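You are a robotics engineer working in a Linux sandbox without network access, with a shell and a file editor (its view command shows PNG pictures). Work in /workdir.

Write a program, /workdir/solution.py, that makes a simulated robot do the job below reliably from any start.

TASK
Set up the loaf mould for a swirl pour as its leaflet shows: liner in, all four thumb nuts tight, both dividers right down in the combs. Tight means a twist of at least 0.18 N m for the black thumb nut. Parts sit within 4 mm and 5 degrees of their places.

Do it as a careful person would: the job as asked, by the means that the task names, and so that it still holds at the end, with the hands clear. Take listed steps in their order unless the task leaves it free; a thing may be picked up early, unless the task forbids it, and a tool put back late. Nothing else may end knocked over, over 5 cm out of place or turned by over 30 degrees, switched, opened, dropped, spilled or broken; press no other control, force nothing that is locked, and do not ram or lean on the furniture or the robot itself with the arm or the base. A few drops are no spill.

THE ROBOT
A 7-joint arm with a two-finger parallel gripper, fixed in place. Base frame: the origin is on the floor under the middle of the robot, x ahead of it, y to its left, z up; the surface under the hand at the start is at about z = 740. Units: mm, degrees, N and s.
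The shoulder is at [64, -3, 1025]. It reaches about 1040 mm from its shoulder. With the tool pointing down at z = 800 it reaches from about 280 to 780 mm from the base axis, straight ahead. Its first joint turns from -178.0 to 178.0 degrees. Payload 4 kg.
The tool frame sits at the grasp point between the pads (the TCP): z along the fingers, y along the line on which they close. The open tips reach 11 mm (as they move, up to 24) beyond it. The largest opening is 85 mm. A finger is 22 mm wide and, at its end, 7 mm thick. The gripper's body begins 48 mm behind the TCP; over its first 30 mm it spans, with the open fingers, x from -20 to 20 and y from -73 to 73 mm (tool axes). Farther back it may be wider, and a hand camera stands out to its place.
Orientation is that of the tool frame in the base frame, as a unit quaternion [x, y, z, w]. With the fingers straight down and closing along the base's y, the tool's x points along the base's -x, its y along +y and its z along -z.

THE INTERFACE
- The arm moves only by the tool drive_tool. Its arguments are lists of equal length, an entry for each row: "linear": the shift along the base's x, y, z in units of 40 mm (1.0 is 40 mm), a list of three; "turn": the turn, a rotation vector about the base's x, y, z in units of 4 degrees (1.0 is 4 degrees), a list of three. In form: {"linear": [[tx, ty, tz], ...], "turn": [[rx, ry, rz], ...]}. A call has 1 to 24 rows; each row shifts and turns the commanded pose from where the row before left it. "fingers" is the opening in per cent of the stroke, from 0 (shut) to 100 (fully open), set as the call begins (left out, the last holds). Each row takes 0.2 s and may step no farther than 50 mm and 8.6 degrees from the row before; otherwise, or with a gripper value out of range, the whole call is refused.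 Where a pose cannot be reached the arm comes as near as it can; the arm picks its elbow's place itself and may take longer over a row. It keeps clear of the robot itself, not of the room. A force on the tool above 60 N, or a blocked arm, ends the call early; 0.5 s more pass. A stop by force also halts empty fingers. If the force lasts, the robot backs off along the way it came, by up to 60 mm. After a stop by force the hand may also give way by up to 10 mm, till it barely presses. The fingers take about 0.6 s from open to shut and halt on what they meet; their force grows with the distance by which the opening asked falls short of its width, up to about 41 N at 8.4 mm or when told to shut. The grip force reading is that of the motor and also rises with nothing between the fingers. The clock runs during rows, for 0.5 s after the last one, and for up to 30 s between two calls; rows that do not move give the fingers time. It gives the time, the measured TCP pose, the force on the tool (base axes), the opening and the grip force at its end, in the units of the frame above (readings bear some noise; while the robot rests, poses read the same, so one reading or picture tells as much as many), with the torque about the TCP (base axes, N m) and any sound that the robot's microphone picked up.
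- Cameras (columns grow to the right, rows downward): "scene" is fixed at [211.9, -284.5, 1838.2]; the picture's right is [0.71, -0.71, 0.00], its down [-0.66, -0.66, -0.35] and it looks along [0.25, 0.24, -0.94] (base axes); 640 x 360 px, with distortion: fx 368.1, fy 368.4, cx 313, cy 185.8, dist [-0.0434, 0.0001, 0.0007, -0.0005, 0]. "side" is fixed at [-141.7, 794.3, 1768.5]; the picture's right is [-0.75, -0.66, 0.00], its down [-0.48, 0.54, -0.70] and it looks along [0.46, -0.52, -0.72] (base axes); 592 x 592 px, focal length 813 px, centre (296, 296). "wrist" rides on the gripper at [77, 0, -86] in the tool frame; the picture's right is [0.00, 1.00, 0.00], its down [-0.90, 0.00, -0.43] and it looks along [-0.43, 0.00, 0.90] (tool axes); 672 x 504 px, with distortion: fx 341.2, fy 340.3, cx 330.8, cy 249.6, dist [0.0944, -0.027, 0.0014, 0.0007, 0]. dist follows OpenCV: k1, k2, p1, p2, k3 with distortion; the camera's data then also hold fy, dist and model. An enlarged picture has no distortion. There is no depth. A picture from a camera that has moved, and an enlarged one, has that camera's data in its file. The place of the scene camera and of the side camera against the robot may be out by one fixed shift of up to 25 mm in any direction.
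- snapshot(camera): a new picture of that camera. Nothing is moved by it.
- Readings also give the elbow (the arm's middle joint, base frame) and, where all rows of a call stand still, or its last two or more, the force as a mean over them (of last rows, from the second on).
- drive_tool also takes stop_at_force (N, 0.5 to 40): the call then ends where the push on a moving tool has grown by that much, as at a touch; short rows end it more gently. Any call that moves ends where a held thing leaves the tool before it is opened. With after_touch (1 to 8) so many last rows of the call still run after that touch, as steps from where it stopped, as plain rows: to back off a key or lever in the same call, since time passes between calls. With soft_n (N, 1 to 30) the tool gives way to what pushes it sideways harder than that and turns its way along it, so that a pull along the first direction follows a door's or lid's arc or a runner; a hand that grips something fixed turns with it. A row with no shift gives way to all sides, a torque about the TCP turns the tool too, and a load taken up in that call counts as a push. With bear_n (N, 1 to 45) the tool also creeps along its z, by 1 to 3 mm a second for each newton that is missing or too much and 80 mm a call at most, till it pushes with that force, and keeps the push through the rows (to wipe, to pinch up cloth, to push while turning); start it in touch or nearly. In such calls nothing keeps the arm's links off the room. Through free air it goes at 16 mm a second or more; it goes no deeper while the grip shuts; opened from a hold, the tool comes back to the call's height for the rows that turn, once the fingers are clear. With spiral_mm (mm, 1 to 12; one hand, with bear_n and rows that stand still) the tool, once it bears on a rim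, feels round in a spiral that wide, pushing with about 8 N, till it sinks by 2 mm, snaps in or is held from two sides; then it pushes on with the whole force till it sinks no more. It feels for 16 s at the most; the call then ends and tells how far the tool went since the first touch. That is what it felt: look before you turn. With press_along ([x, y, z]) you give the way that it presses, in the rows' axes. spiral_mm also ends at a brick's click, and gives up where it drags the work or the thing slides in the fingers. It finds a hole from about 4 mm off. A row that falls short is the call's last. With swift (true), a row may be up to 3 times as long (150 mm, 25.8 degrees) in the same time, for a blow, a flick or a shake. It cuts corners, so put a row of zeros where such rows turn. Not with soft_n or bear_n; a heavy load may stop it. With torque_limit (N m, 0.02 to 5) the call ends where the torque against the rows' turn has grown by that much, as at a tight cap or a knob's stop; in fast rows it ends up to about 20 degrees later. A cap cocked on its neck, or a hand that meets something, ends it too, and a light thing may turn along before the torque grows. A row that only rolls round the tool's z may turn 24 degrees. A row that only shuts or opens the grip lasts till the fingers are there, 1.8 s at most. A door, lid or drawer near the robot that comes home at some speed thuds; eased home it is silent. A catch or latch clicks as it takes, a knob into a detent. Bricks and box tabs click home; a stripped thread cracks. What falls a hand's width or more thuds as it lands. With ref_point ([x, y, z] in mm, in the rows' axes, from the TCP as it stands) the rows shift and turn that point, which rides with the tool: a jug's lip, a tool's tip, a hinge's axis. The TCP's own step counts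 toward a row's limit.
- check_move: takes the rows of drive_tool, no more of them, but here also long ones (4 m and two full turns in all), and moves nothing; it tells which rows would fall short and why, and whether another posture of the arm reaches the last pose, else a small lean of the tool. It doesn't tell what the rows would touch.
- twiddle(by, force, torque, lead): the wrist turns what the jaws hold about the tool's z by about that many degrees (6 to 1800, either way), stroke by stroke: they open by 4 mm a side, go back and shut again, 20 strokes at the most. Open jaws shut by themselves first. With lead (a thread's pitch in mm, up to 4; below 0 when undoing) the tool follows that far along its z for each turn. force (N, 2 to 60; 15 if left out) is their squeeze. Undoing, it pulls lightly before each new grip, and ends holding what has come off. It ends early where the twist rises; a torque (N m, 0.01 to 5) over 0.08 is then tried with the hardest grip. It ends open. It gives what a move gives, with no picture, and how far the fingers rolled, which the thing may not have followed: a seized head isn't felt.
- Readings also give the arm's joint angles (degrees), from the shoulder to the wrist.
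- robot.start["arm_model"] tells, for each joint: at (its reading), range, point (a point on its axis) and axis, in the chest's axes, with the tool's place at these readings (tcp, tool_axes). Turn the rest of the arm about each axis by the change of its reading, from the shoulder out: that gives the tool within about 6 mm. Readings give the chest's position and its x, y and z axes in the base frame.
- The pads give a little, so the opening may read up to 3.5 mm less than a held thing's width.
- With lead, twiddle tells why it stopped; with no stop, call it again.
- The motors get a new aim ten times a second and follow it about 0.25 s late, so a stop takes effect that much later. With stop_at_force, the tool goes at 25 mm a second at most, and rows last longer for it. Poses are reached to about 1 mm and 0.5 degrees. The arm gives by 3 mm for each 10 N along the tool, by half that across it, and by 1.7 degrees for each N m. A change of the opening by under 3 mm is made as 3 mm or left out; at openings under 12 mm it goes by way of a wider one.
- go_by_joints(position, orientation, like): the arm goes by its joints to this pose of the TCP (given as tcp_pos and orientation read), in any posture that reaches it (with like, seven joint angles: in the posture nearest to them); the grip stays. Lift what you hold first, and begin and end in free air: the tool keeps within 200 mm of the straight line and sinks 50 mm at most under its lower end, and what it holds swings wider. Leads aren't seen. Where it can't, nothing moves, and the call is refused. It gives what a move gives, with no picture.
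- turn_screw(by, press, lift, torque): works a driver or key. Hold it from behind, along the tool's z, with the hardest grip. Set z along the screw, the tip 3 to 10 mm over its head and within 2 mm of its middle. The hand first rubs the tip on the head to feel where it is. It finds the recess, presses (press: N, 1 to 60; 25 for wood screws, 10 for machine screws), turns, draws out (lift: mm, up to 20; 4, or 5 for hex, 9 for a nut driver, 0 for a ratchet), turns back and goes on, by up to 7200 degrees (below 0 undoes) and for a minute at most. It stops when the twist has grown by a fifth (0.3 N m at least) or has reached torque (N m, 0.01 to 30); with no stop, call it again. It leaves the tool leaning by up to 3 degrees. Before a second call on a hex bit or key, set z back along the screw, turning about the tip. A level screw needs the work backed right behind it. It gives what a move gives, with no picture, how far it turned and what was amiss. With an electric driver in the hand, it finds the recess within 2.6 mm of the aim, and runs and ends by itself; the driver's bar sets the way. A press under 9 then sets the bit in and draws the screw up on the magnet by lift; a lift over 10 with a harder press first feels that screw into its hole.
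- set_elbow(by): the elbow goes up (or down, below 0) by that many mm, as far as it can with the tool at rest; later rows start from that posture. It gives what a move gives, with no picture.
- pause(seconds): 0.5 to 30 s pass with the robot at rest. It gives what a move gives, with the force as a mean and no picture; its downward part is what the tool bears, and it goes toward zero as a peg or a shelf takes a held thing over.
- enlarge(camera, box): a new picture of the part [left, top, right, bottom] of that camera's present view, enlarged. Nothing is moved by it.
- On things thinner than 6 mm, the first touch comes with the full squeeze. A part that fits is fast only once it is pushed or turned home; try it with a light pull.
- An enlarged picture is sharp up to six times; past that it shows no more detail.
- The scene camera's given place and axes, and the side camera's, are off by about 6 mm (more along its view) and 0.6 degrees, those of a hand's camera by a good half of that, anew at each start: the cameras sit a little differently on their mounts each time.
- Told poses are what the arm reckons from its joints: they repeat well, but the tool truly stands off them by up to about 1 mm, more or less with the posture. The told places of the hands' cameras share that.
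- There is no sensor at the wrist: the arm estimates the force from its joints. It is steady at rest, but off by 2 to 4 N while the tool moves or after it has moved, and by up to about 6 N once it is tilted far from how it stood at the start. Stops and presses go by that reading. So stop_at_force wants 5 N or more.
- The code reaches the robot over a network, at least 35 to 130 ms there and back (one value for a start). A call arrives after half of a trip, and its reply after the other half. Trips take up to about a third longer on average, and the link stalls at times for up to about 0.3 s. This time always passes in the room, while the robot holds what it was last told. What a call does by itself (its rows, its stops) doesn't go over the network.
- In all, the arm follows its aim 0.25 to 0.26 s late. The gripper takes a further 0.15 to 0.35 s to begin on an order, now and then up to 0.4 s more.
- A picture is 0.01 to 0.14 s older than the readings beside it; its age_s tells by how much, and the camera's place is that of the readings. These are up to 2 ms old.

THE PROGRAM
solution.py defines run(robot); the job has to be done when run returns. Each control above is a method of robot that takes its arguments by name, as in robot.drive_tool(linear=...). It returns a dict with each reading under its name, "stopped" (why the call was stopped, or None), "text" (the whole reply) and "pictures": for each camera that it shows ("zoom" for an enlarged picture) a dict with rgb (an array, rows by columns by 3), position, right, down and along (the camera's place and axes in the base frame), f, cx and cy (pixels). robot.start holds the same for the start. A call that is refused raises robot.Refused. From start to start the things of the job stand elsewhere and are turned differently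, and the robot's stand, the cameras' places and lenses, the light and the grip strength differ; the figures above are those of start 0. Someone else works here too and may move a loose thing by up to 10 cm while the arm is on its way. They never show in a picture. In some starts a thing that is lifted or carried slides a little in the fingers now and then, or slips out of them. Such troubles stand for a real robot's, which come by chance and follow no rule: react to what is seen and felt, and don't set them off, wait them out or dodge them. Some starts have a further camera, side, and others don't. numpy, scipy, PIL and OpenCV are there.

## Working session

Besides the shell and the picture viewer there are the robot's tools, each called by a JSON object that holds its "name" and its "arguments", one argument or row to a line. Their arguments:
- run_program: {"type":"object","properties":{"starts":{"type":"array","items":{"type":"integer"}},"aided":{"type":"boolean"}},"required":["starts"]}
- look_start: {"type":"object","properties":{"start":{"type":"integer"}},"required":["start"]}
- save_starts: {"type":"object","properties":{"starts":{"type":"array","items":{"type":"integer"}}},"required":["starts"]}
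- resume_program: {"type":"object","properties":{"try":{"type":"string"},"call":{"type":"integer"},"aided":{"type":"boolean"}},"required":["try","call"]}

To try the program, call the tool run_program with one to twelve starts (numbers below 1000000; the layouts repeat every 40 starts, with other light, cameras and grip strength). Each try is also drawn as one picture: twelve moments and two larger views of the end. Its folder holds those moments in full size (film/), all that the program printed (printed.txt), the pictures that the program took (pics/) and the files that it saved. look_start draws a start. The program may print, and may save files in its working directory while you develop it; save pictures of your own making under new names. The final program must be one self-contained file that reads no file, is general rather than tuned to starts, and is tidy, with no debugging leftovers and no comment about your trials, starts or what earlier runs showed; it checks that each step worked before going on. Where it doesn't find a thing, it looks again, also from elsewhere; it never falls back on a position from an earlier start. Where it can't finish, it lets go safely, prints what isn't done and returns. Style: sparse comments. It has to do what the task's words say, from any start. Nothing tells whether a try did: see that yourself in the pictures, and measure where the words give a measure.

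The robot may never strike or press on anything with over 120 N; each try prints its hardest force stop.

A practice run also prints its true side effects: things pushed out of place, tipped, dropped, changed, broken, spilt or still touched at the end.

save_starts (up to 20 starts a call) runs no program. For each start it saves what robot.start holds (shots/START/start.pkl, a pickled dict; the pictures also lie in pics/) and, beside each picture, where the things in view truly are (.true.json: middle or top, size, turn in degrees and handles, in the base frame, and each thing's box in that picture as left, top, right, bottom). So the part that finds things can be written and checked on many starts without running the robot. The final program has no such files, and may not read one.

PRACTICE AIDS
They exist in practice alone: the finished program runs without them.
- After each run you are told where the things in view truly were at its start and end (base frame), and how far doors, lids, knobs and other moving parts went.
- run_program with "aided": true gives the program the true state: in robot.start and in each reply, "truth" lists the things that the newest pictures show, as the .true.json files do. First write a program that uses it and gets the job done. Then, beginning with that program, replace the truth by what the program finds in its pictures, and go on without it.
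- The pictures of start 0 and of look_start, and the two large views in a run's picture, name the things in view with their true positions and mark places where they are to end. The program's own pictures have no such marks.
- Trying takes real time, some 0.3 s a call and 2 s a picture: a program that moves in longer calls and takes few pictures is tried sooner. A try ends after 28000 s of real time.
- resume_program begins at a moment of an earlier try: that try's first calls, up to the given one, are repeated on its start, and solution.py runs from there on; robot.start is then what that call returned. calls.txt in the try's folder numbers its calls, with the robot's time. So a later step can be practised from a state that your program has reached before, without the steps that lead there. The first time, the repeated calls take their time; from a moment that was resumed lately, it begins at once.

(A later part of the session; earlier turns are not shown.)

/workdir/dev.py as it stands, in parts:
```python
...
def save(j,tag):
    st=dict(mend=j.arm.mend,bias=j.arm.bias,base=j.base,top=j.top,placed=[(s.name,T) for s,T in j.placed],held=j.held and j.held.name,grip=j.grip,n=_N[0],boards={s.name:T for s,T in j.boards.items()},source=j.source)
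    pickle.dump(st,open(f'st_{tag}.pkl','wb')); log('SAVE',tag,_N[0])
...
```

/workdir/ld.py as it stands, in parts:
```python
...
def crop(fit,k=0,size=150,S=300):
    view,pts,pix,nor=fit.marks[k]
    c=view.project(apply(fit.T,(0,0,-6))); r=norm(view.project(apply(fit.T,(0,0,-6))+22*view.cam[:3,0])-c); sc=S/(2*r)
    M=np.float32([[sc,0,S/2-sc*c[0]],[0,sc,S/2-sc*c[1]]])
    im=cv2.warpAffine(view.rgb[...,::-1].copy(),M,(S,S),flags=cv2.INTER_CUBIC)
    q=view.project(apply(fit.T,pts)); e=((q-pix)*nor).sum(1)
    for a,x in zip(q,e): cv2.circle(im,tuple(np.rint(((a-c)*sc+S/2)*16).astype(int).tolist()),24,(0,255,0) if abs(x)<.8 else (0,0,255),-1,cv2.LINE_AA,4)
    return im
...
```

View /workdir/runs/052_start304/film.png

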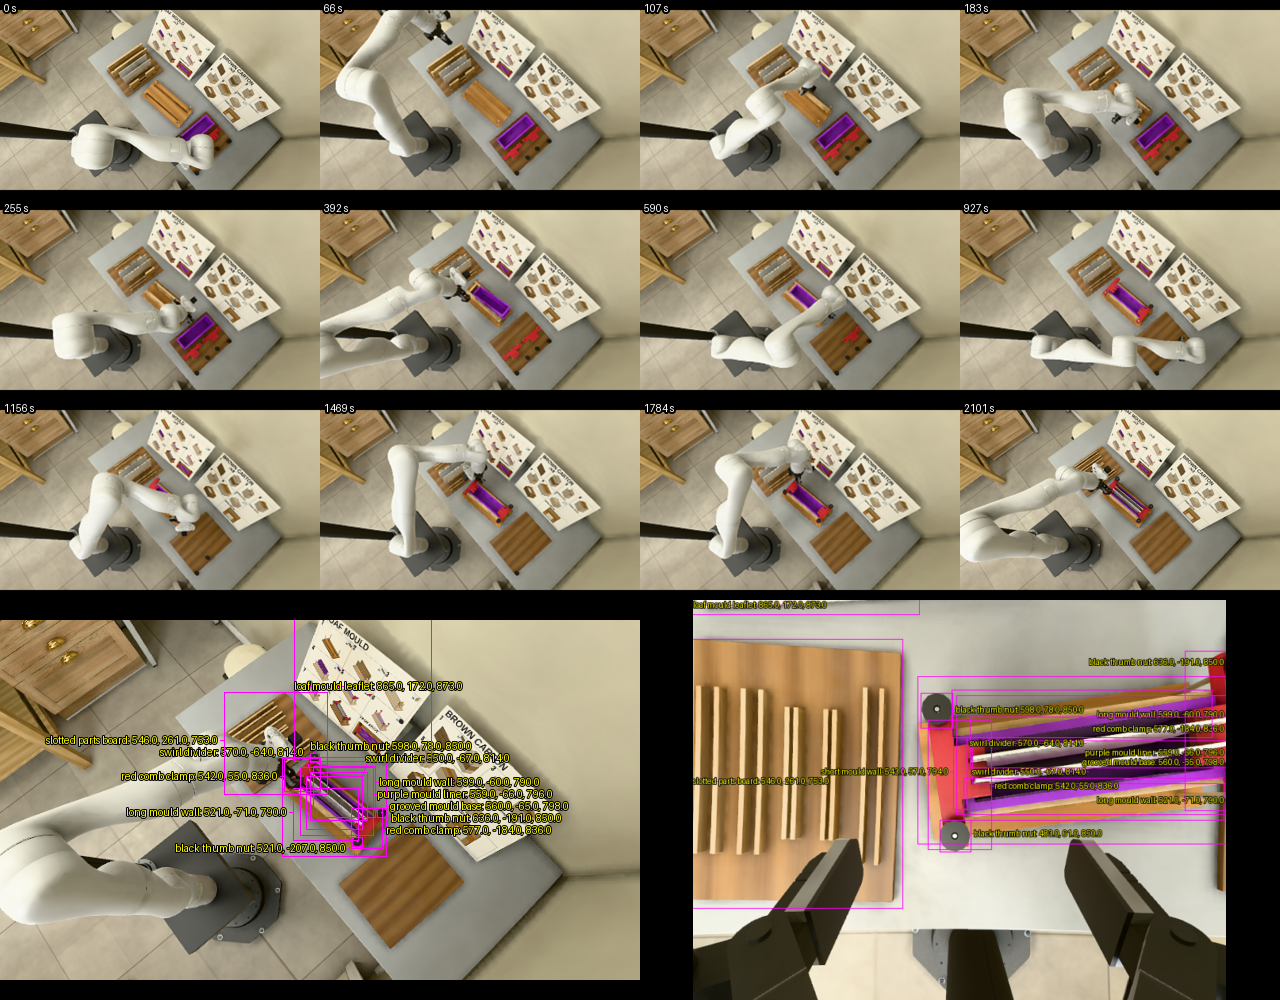

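```bash
cd /workdir && sed -n '/^class Nuts/,/^# -----.*leaflet/p' solution.py; for s in 304 316 321 329 334; do echo "== $s"; awk '{print $4}' runs/052_start$s/calls.txt | sort | uniq -c | tr '\n' ' '; echo; awk '$4=="twiddle"{printf "%s ",$1}' runs/052_start$s/calls.txt; echo; done; ls runs/052_start321/pics | grep png | tr '\n' ' '
```

```text
class Nuts:
    def __init__(self, job):
        self.job, self.arm = job, job.arm
        self.spots = []

    def seat(self, rod):
        return shift(*rod, NUT_SEAT)

    def scout(self, y):
        job = self.job
        views = job.overlook(y, 4)
        self.spots = [p for p in dark_spots(views, (520, y), 340) if not job.in_mould(p)]

    def inspect(self, point):
        """The pose of the nut at about this point, from two sides; None if there is none."""
        arm, views = self.arm, []
        outward = rz(np.degrees(np.arctan2(*(point - arm.shoulder)[1::-1])))
        stands = []
        for side in (-100, 100):
            poses = [frame(point) @ outward @ pointing_down((x, side, 155), 0, 25.5) for x in range(-32, -200, -25)]
            stands.append(next((T for T in poses if arm.reaches(T) and self.room(T) > 10), arm.drawn_in(poses[-1])))
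        for T in sorted(stands, key=lambda T: norm((T - arm.pose)[:3, 3])):
            self.job.travel(T)
            views.append(arm.look(point))
        for middle in [point] + dark_spots(views, point[:2], 70)[:1]:
            fit = search_nut(views, middle, (11, 11, 11))
            if fit.share > 0.7 and fit.seen > 40:
                return fit.T
        return None

    def find(self):
        for y in (None, RIGHT, MIDDLE, LEFT, RIGHT):
            if y is not None:
                self.scout(y)
            while self.spots:
                T = self.inspect(self.spots.pop(0))
                if T is not None:
                    return T
                if y is None:
                    break
        raise Trouble('no thumb nut in sight')

    def room(self, hand):
        """How far the hand keeps off everything known, with its jaws open or on a nut."""
        job = self.job
        things = job.solids() + job.furniture() + [(frame(p), ANY_NUT) for p in self.spots]
        ours = hand, np.concatenate([hand_boxes(NUT_OPENING), hand_boxes(NUT_WIDTH), HOUSINGS])
        return min(clearance(ours, thing) for thing in things)

    def workable(self, hand):
        return all(self.arm.reaches(P) for P in (hand, hand @ shift(0, 0, -30), shift(0, 0, 40) @ hand))

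    def on_rod(self, grip, rod):
        """The best place on the rod for a nut so held, or None."""
        places = [self.seat(rod) @ rz(yaw) for yaw in range(0, 360, 30)]
        hands = [(self.job.base @ place @ inv(grip), place) for place in places]
        good = [(abs(self.arm.posture(hand)[4]) + abs(self.arm.posture(hand)[6]), place) for hand, place in hands
                if slant(hand) < 34 and self.workable(hand) and self.room(hand) > 0]
        return min(good, key=lambda g: g[0])[1] if good else None

    def pitches(self, grip):
        """(cost, pitch) of the hand that lay a nut so held down upright, on its side or, failing that, on its top."""
        options = []
        for pitch in np.arange(-35, 66, 2.5):
            tilt = tilt_of(pointing_down((0, 0, 0), 0, pitch) @ grip)
            if tilt < 18:
                options.append((100 + 1.5 * tilt + abs(pitch), pitch))
            elif abs(tilt - 90) < 3 or tilt > 177:
                options.append((3 * tilt + abs(pitch), pitch))
        return sorted(options)

    def on_board(self, grip):
        """The hand's pose that lays a nut so held down better on the board, or None."""
        arm = self.arm
        spots = [self.job.boards[BOARD][:3, 3] + (x, y, 0) for x in (-100, -40, 20) for y in (20, -30)]
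        spots = [p for p in spots if all(norm((p - other)[:2]) > 60 for other in self.spots)]
        spots.sort(key=lambda p: abs(norm((p - arm.shoulder)[:2]) - 500))
        for _, pitch in self.pitches(grip)[:3]:
            for spot in spots:
                hands = []
                for yaw in range(-180, 180, 20):
                    hand = pointing_down(spot, yaw, pitch)
                    low = apply(hand @ grip, NUT.points)[:, 2].min()
                    hand = shift(*(spot - apply(hand @ grip, KNOB))[:2], spot[2] - low + 0.3) @ hand
                    if self.workable(hand):
                        hands.append((abs(arm.posture(hand)[6]), hand))
                for _, hand in sorted(hands, key=lambda h: h[0]):
                    hand = shift(0, 0, np.clip(0.5 - self.room(hand), 0, 2.5)) @ hand
                    if self.room(hand) > 0.4:
                        return hand
        return None

    def plan(self, T, rod):
        """The grasp that brings the nut onto the rod, or else closest to upright."""
        options = []
        for lean in np.arange(-180, 180, 7.5):
            laid = self.pitches(inv(nut_grasp(lean=lean)))
            if not laid:
                continue
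            onward = 2 * abs(lean) if abs(lean) <= 30 else laid[0][0]
            for spin in range(15, 360, 30):
                hand = T @ nut_grasp(spin, lean)
                if slant(hand) < 56 and self.workable(hand):
                    cost = onward + slant(hand) + 0.15 * abs(self.arm.posture(hand)[6])
                    options += [(cost + 8 * (5 - depth) + 3 * abs(aside), (spin, lean, depth, aside))
                                for depth in (5, 3, 1) for aside in (0, -4, 4, -7, 7)]
        for margin in (1.5, 0.3, -1):
            for _, how in sorted(options):
                grasp = nut_grasp(*how)
                if all(self.room(T @ grasp @ shift(0, 0, back)) > margin for back in (0, -15)):
                    if self.on_rod(inv(grasp), rod) is not None or self.on_board(inv(grasp)) is not None:
                        return grasp
        raise Trouble('a thumb nut is out of reach')

    def sight(self, T, sigma):
        """The fit of a nut that is expected at T, in a close picture."""
        view = self.arm.look(apply(T, KNOB))
        for shifts in ([(0, 0)], ring(2, 6) + ring(4, 8)):
            fits = [Fit([(NUT, SAME)], shift(x, y, 0) @ T @ shift(0, 0, z) @ rz(spin), [view], sigma, (), (8, 4, 2, 2))
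                    for spin in (0, -10, 10) for z in (0, -2, 2) for x, y in shifts]
            fit = max(fits, key=lambda f: round(f.share, 1))
            if fit.share > 0.7:
                break
        return fit

    def take(self, T, grasp):
        job, arm = self.job, self.arm
        job.travel(T @ grasp @ shift(0, 0, -30))
        arm.open_to(NUT_OPENING + 12)
        fit = self.sight(T, (2, 2, 1, 1, 1, 5))
        if fit.share < 0.6:
            return False
        T = frame((fit.T - T)[:3, 3] * (1, 1, 0)) @ T
        arm.go(T @ grasp @ shift(0, 0, -15), fingers=NUT_OPENING / 0.85)
        arm.go(T @ grasp, stop_at_force=10)
        if not arm.shut_on(NUT_WIDTH - 0.5):
            job.let_go(NUT_OPENING)
            return False
        job.held, job.grip, job.source = NUT, inv(arm.pose) @ T, arm.pose
        arm.rise(30)
        self.in_hand()
        return True

    def in_hand(self):
        """Measures how the nut sits in the fingers."""
        job, arm = self.job, self.arm
        fit = self.sight(arm.pose @ job.grip, (2, 2, 2, 3, 3, 8))
        if fit.share > 0.6:
            job.grip = inv(arm.pose) @ fit.T

    def turn_over(self):
        job = self.job
        hand = self.on_board(job.grip)
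        if hand is None:
            raise Trouble('no room to turn a thumb nut over')
        job.travel(shift(0, 0, 25) @ hand)
        self.arm.go(hand, stop_at_force=10, step=4)
        job.let_go(NUT_OPENING)
        self.spots.insert(0, np.r_[apply(hand @ job.grip, KNOB)[:2], TABLE_Z + 19])

    def slip_on(self, place):
        """Slips the held nut over its rod, down to where the thread begins."""
        job, arm, sought = self.job, self.arm, False
        for _ in range(6):
            job.travel(job.above(place, NUT_TRAVEL + 15))
            self.in_hand()
            sought = not (job.check_mould([arm.look()]) or sought)
            if sought:
                job.find_mould()
                continue
            arm.go(job.above(place, NUT_TRAVEL + 5), stop_at_force=10)
            self.in_hand()
            job.check_mould([arm.look()])
            arm.go(job.above(place, NUT_TRAVEL + 3))
            arm.go(job.above(place, 3), stop_at_force=6, step=2)
            if job.height(place) > NUT_TRAVEL - 5:
                arm.bear(8, 3, spiral_mm=3)
            self.in_hand()
            if job.height(place) < NUT_TRAVEL - 5:
                return job.let_go(NUT_OPENING)
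        raise Trouble('a thumb nut does not go over its rod')

    def put_on(self, rod):
        for _ in range(9):
            try:
                T = self.find()
                if self.take(T, self.plan(T, rod)):
                    place = self.on_rod(self.job.grip, rod)
                    if place is not None:
                        return self.slip_on(place)
                    self.turn_over()
            except Slipped:
                self.job.held, self.spots = None, []
                self.arm.pause(2)
        raise Trouble('could not put a thumb nut on')

    def measure(self, rod, height):
        """The pose in the mould of the nut on this rod, expected this high over its seat; None if it is not there."""
        job, arm = self.job, self.arm
        for sought in (False, True):
            seat = job.base @ self.seat(rod)
            outward = np.degrees(np.arctan2(*(seat[:3, 3] - arm.shoulder)[1::-1]))
            T = shift(*seat[:2, 3], seat[2, 3] + height) @ rz(outward + 30)
            job.travel(T @ nut_grasp() @ shift(0, 0, -30))
            if job.check_mould([arm.look()]) or sought:
                break
            job.find_mould()
        seat = job.base @ self.seat(rod)
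        fit = self.sight(at(T, seat[:3, 3] + (0, 0, height)), (.7, .7, 2, 1, 1, 8))
        return level(inv(job.base) @ fit.T, NUT_SEAT + (fit.T - seat)[2, 3]) if fit.share > 0.6 else None

    def turn(self, nut, degrees, torque):
        """Turns the nut down; gives how far the fingers rolled and whether the torque was reached."""
        arm, rolled, reached = self.arm, 0, False
        if not 0 < arm.gap - NUT_OPENING + 2 < 8:
            arm.open_to(NUT_OPENING)
        arm.go(self.job.base @ nut @ nut_grasp(depth=6.5), stop_at_force=12)
        for _ in range(6):
            reply = arm.robot.twiddle(by=float(np.clip(degrees - rolled, 6, 1800)), force=15, torque=torque, lead=1.0)
            arm.take(reply)
            rolled, reached = rolled + reply['fingers rolled'], 'torque' in (reply['stopped'] or '')
            if reached or rolled > degrees - 30:
                break
        arm.rise(30)
        return rolled, reached

    def run_down(self, rod):
        for _ in range(3):
            self.put_on(rod)
            nut = self.measure(rod, THREAD + 0.5)
            if nut is not None:
                return self.turn(nut, 360 * (THREAD - 0.5), SNUG)
        raise Trouble('a thumb nut does not stay on its rod')

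    def tighten(self, rod, torque):
        """Turns the nut until it resists with this torque, or somewhat less if the fingers slip; gives the turn."""
        for share in (1, 0.75):
            nut = self.measure(rod, 0.5)
            if nut is None:
                raise Trouble('a thumb nut is not down on its comb')
            rolled, reached = self.turn(nut, 1080, share * torque)
            if reached:
                return rolled
        raise Trouble('a thumb nut does not get tight')

    def clamp(self, end):
        """Runs both nuts of a comb down before tightening either, since one alone would tip the comb."""
        job = self.job
        rods = [rod for rod in RODS if rod[0] * end > 0]
        for rod in rods:
            self.run_down(rod)
        self.tighten(rods[1], SNUG)
        for k in range(6):
            if self.tighten(rods[k % 2], TIGHT) < 40 and k > 1:
                break
        for rod in rods:
            nut = self.measure(rod, 0)
            if nut is None or nut[2, 3] > NUT_SEAT + 3:
                raise Trouble('a thumb nut is not down on its comb')
            job.placed.append((NUT, nut))


# ---------------------------------------------------------------- the leaflet's steps
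== 304
    361 drive_tool      46 enlarge     110 go_by_joints     192 pause     173 snapshot      22 twiddle 
484 485 486 533 534 535 544 553 562 571 635 636 637 684 685 686 695 704 705 714 723 732 
== 316
    318 drive_tool      48 enlarge     108 go_by_joints     171 pause     149 snapshot      21 twiddle 
407 408 409 472 473 474 483 492 501 510 576 577 578 638 639 640 649 658 667 676 685 
== 321
    336 drive_tool      58 enlarge     120 go_by_joints     184 pause     149 snapshot      20 twiddle 
391 392 393 493 494 495 504 513 522 531 655 656 657 705 706 707 716 725 734 743 
== 329
    313 drive_tool      50 enlarge     110 go_by_joints     171 pause     147 snapshot      24 twiddle 
393 394 395 442 443 444 453 462 463 472 481 582 583 584 631 632 633 642 651 652 661 670 679 688 
== 334
    298 drive_tool      47 enlarge     106 go_by_joints     167 pause     145 snapshot      21 twiddle 
391 392 393 440 441 442 451 460 469 478 557 558 559 618 619 620 629 638 639 648 657 
000_scene.png 000_side.png 000_wrist.png 001_wrist.png 005_wrist.png 009_wrist.png 014_wrist.png 019_wrist.png 022_wrist.png 027_wrist.png 032_wrist.png 036_wrist.png 039_wrist.png 043_wrist.png 046_wrist.png 050_wrist.png 053_wrist.png 058_wrist.png 067_wrist.png 076_wrist.png 084_wrist.png 087_wrist.png 093_wrist.png 096_wrist.png 100_wrist.png 103_wrist.png 108_wrist.png 116_wrist.png 124_wrist.png 132_wrist.png 135_wrist.png 140_wrist.png 144_wrist.png 147_wrist.png 150_wrist.png 155_wrist.png 163_wrist.png 166_wrist.png 169_wrist.png 173_wrist.png 176_wrist.png 179_wrist.png 187_wrist.png 190_wrist.png 195_wrist.png 198_wrist.png 201_wrist.png 204_wrist.png 209_wrist.png 216_wrist.png 220_wrist.png 223_wrist.png 226_wrist.png 229_wrist.png 232_wrist.png 240_wrist.png 243_wrist.png 248_wrist.png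 251_wrist.png 254_wrist.png 257_wrist.png 262_wrist.png 269_wrist.png 273_wrist.png 282_wrist.png 286_wrist.png 290_wrist.png 293_wrist.png 297_wrist.png 300_wrist.png 304_wrist.png 313_wrist.png 316_wrist.png 325_wrist.png 328_wrist.png 332_wrist.png 335_wrist.png 339_wrist.png 342_wrist.png 346_wrist.png 353_wrist.png 357_wrist.png 366_wrist.png 369_wrist.png 373_wrist.png 376_wrist.png 379_wrist.png 382_wrist.png 386_wrist.png 389_wrist.png 393_zoom.png 398_zoom.png 404_zoom.png 411_zoom.png 416_zoom.png 417_wrist.png 420_zoom.png 421_wrist.png 425_zoom.png 432_wrist.png 433_zoom.png 446_zoom.png 451_zoom.png 457_zoom.png 462_zoom.png 467_zoom.png 473_zoom.png 480_zoom.png 486_wrist.png 489_wrist.png 492_wrist.png 495_wrist.png 499_zoom.png 504_zoom.png 510_zoom.png 517_zoom.png 522_zoom.png 523_wrist.png 526_zoom.png 527_wrist.png 532_zoom.png 540_wrist.png 541_zoom.png 553_wrist.png 554_zoom.png 563_wrist.png 564_zoom.png 573_wrist.png 574_zoom.png 582_wrist.png 583_zoom.png 589_wrist.png 590_zoom.png 595_wrist.png 596_zoom.png 600_wrist.png 604_wrist.png 608_zoom.png 613_zoom.png 619_zoom.png 628_wrist.png 631_wrist.png 634_wrist.png 637_wrist.png 641_zoom.png 646_zoom.png 653_zoom.png 659_zoom.png 670_zoom.png 675_zoom.png 681_zoom.png 687_zoom.png 692_zoom.png 693_wrist.png 697_zoom.png 698_wrist.png 702_zoom.png 709_wrist.png 710_zoom.png 722_zoom.png 727_zoom.png 733_zoom.png 739_zoom.png 744_zoom.png 745_wrist.png 748_zoom.png 749_wrist.png 754_zoom.png 761_wrist.png 762_zoom.png 774_wrist.png 775_zoom.png 783_wrist.png 784_zoom.png 793_wrist.png 794_zoom.png 802_wrist.png 803_zoom.png 808_wrist.png 809_zoom.png 814_wrist.png 815_zoom.png 819_wrist.png 822_wrist.png 825_wrist.png 828_wrist.png 831_wrist.png 834_wrist.png 838_wrist.png 845_wrist.png 852_wrist.png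 855_wrist.png 858_wrist.png 867_wrist.png 870_wrist.png 873_wrist.png 876_wrist.png 879_wrist.png 882_wrist.png 885_wrist.png 888_wrist.png 892_wrist.png 899_wrist.png 905_wrist.png 908_wrist.png 911_wrist.png 920_wrist.png 924_wrist.png 927_wrist.png 930_wrist.png 
```

```bash
cd /workdir && python3 - <<'E'
from PIL import Image
ims=[Image.open(f'runs/052_start{s}/film.png').crop((0,600,1280,1000)) for s in (316,321,329,334)]
M=Image.new('RGB',(1280,1600))
for k,i in enumerate(ims): M.paste(i,(0,400*k))
M.save('v/ends052.png')
E
```

```text
(no output)
```

View /workdir/v/ends052.png

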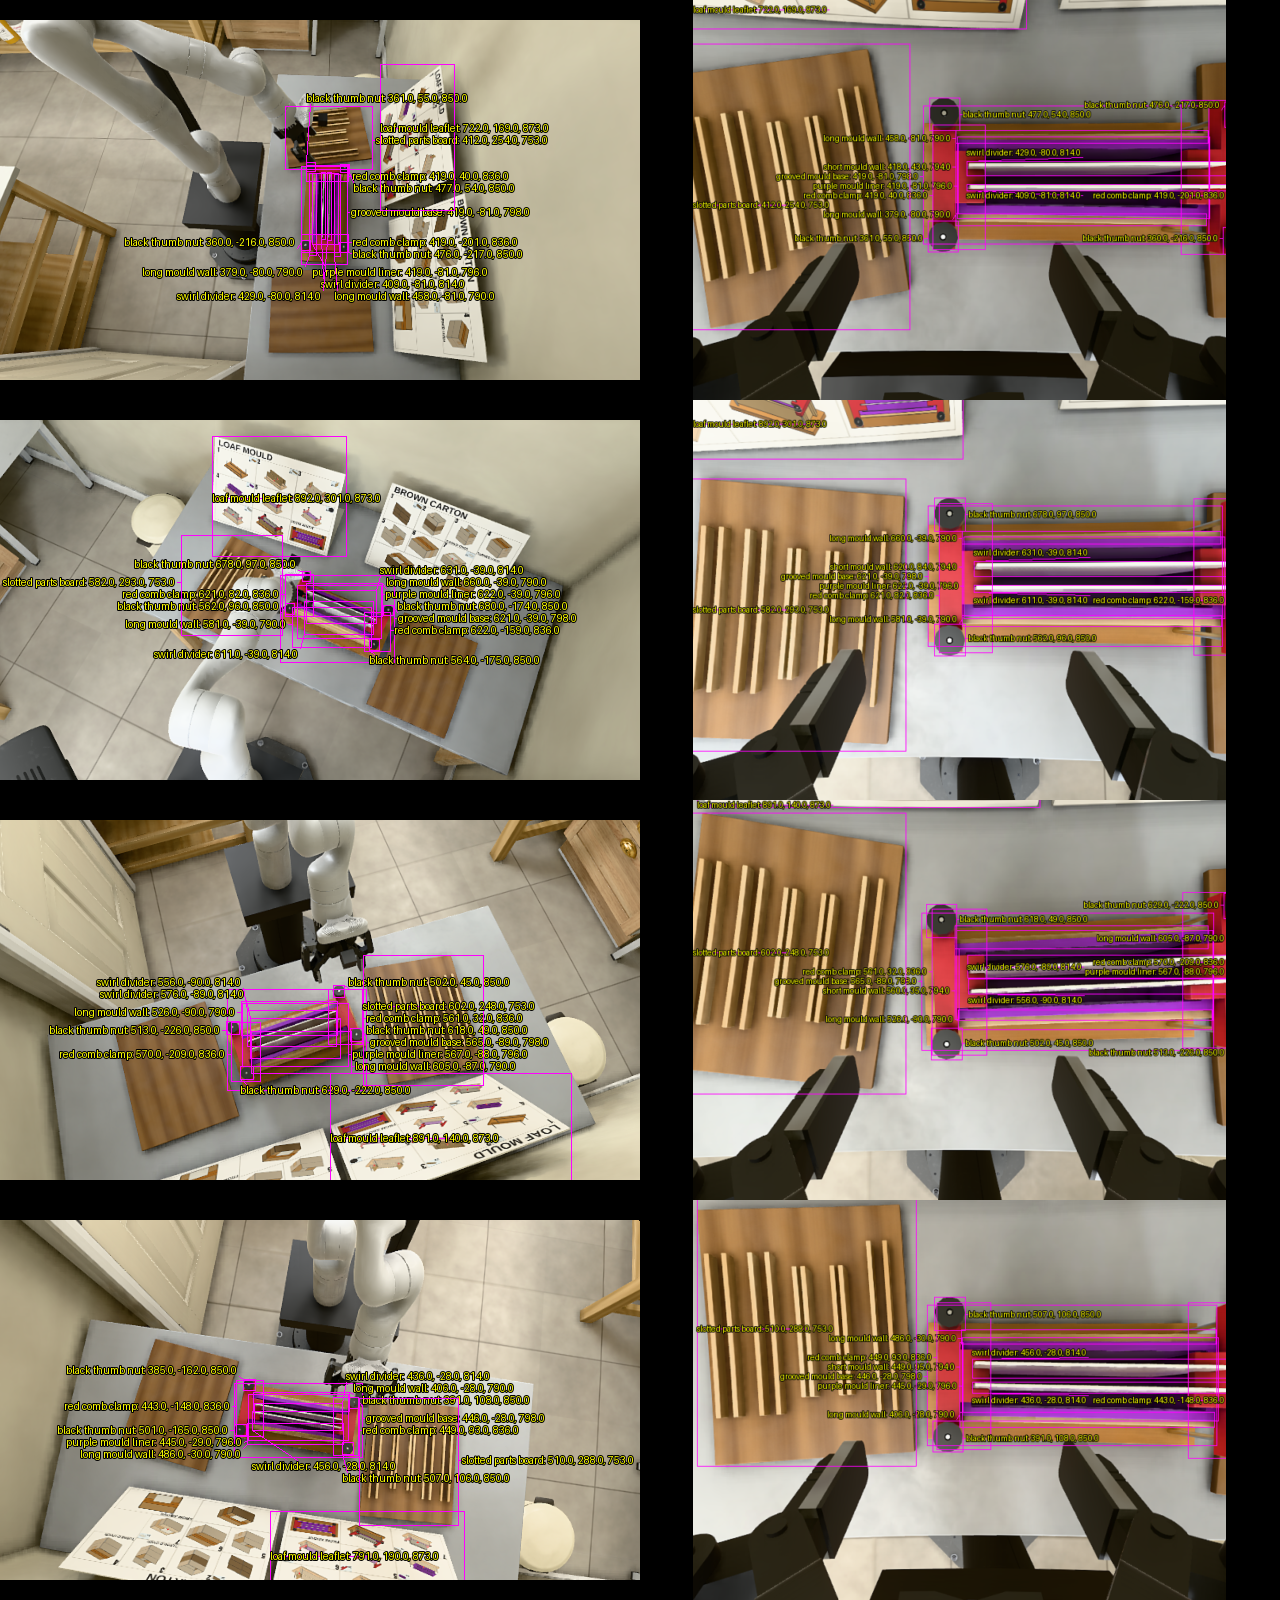

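```bash
cd /workdir && python3 - <<'E'
from PIL import Image, ImageDraw
import glob,os
def mont(d,lo,hi,out,cols=10,w=168,h=126):
    fs=[f for f in sorted(glob.glob(d+'/pics/*.png')) if lo<=int(os.path.basename(f)[:3])<=hi and ('wrist' in f or 'zoom' in f)]
    rows=(len(fs)+cols-1)//cols
    M=Image.new('RGB',(cols*w,rows*h))
    for k,f in enumerate(fs):
        i=Image.open(f).convert('RGB').resize((w,h)); ImageDraw.Draw(i).text((2,2),os.path.basename(f)[:3],fill=(255,255,0))
        M.paste(i,(k%cols*w,k//cols*h))
    M.save(out)
mont('runs/052_start304',30,480,'v/m304.png')
mont('runs/052_start321',600,705,'v/m321.png',6,252,189)
E
```

```text
(no output)
```

View /workdir/v/m304.png

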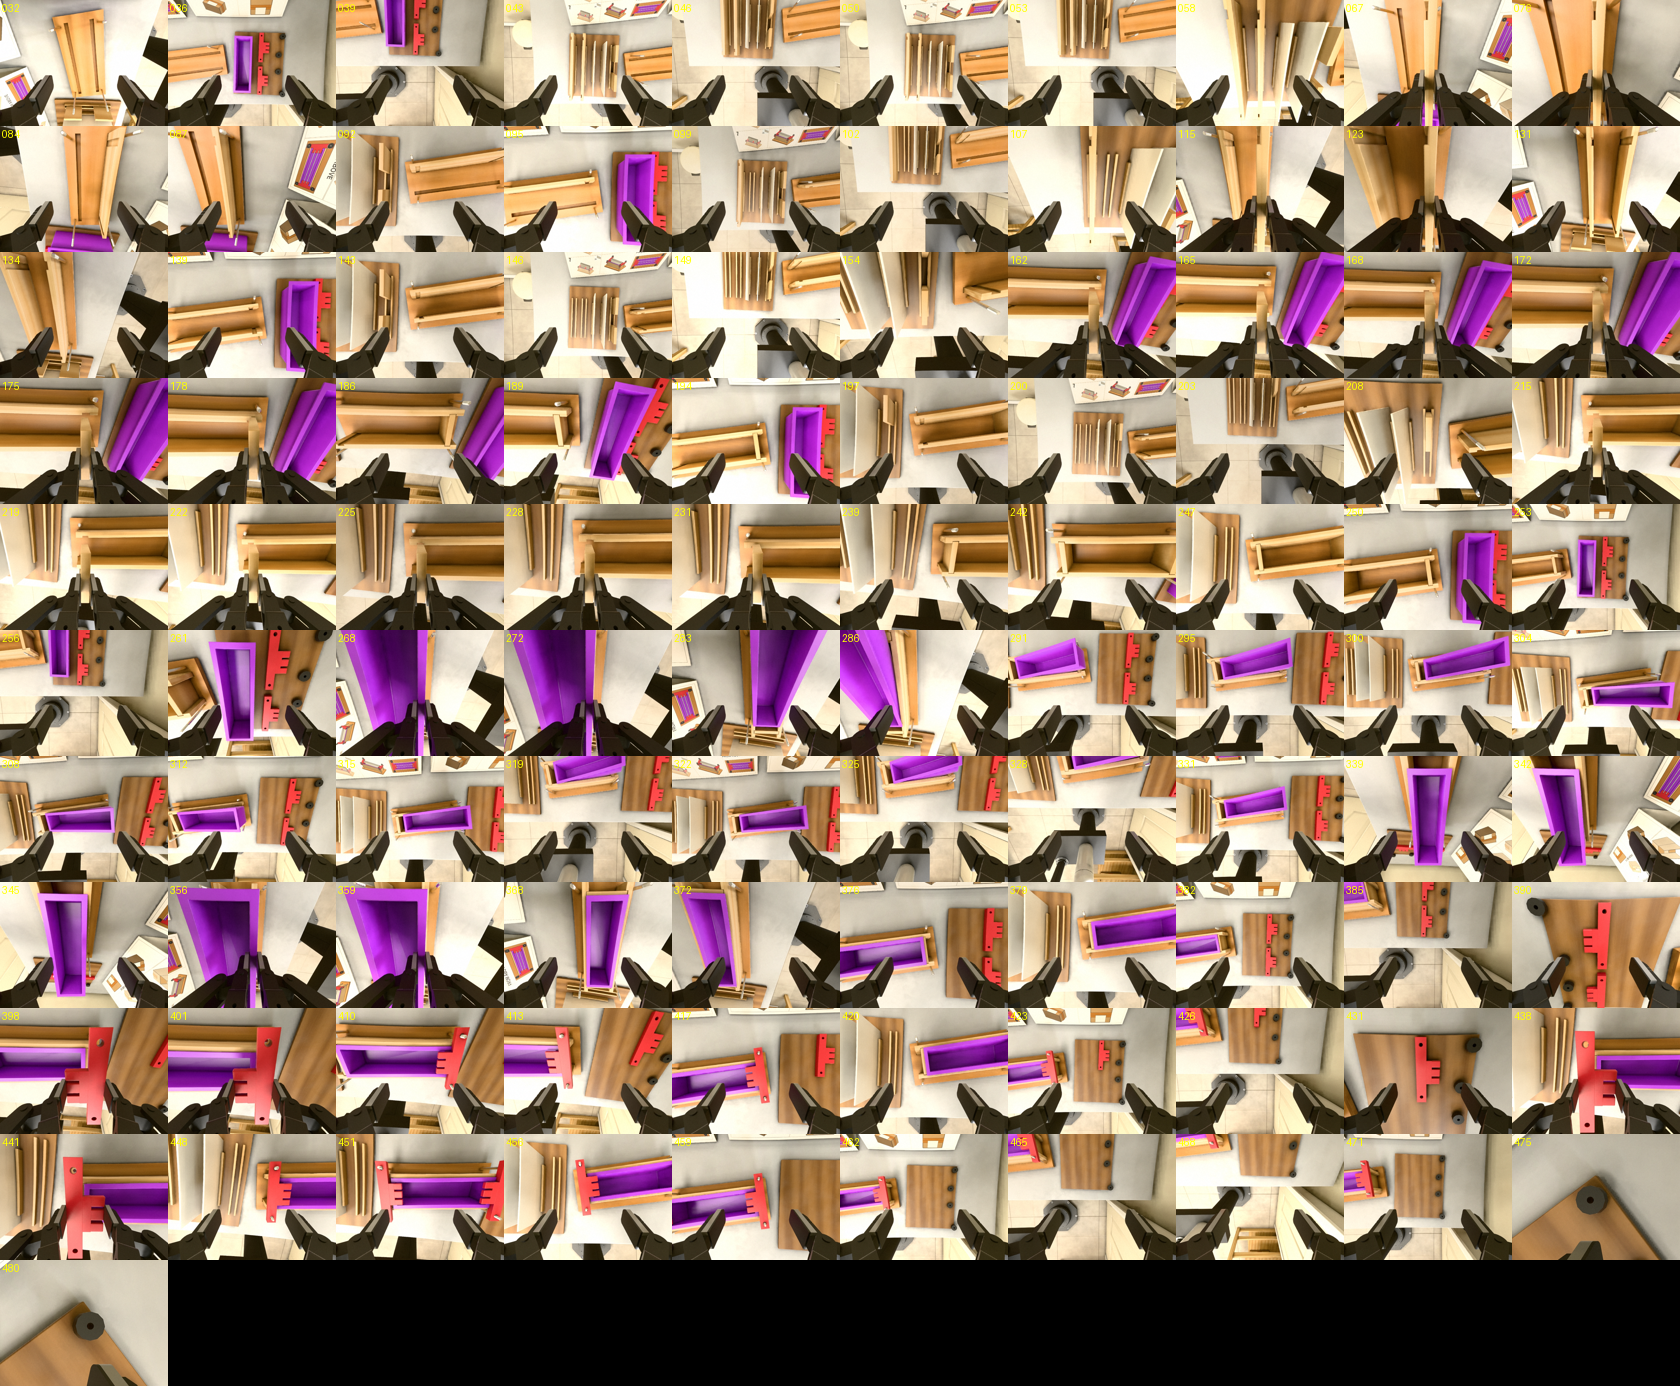

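View /workdir/v/m321.png

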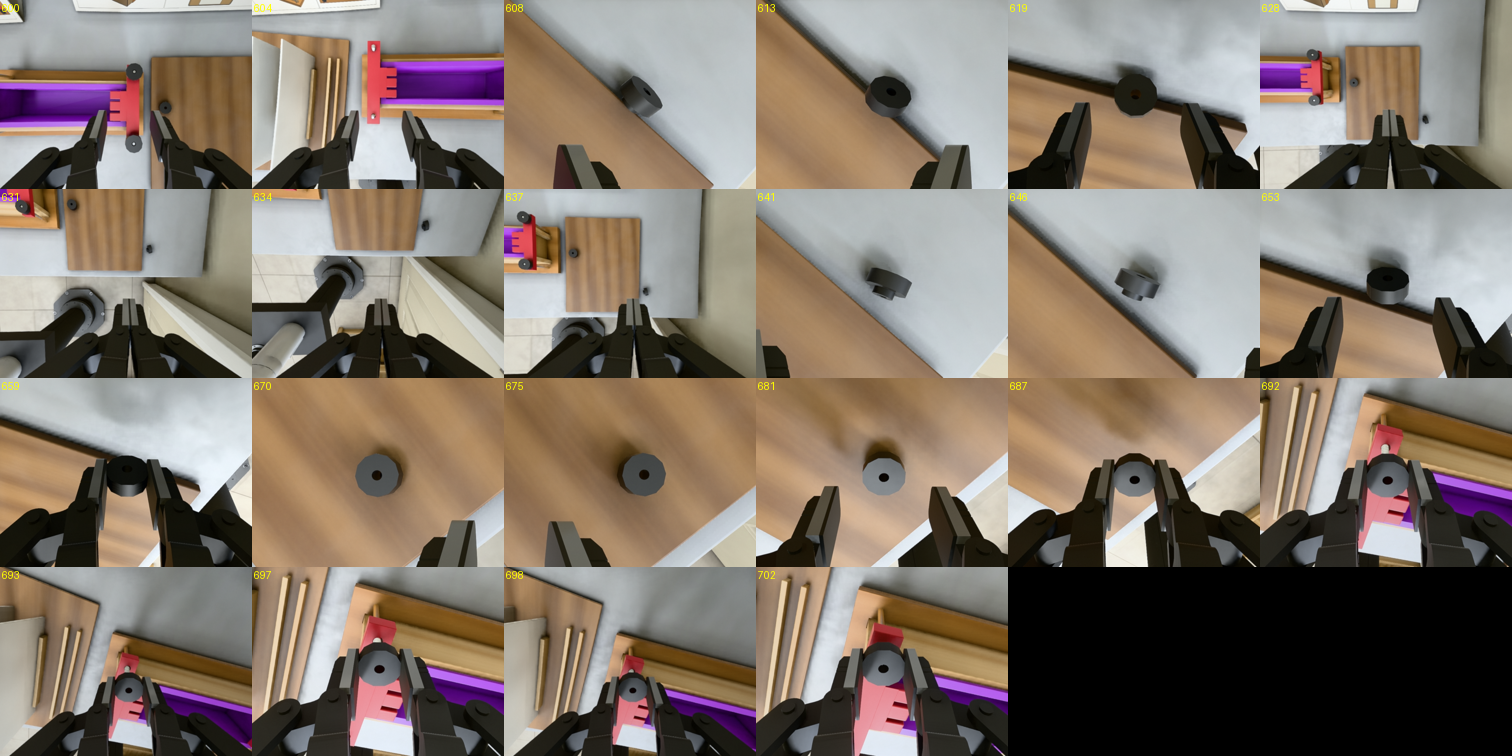

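```bash
cd /workdir && cat runs/043_start205/printed.txt; cat runs/049_start282/printed.txt; grep -n "TIGHT\b" solution.py | head -2; grep -n "  # " solution.py; cmp solution.py runs/052_start304/solution.py && echo "identical to the tested file"
```

```text
Stopped: the comb lies where the hand cannot take it. Not done: second comb, first two thumb nuts, last two thumb nuts, first divider, second divider.
Stopped: the divider lies where the hand cannot take it. Not done: first divider, second divider.
1699:SNUG, TIGHT = 0.1, 0.32
1960:            if self.tighten(rods[k % 2], TIGHT) < 40 and k > 1:
941:        # Let go early, as deeper down the opening fingers would push the other divider over.
1194:        # Carried high, as a part that has turned in the fingers hangs lower than reckoned.
1399:        # Measured afresh, as the walls stood before the rack's edges at first.
1618:                    # An early touch shows how far the part has slid down in the fingers.
identical to the tested file
```

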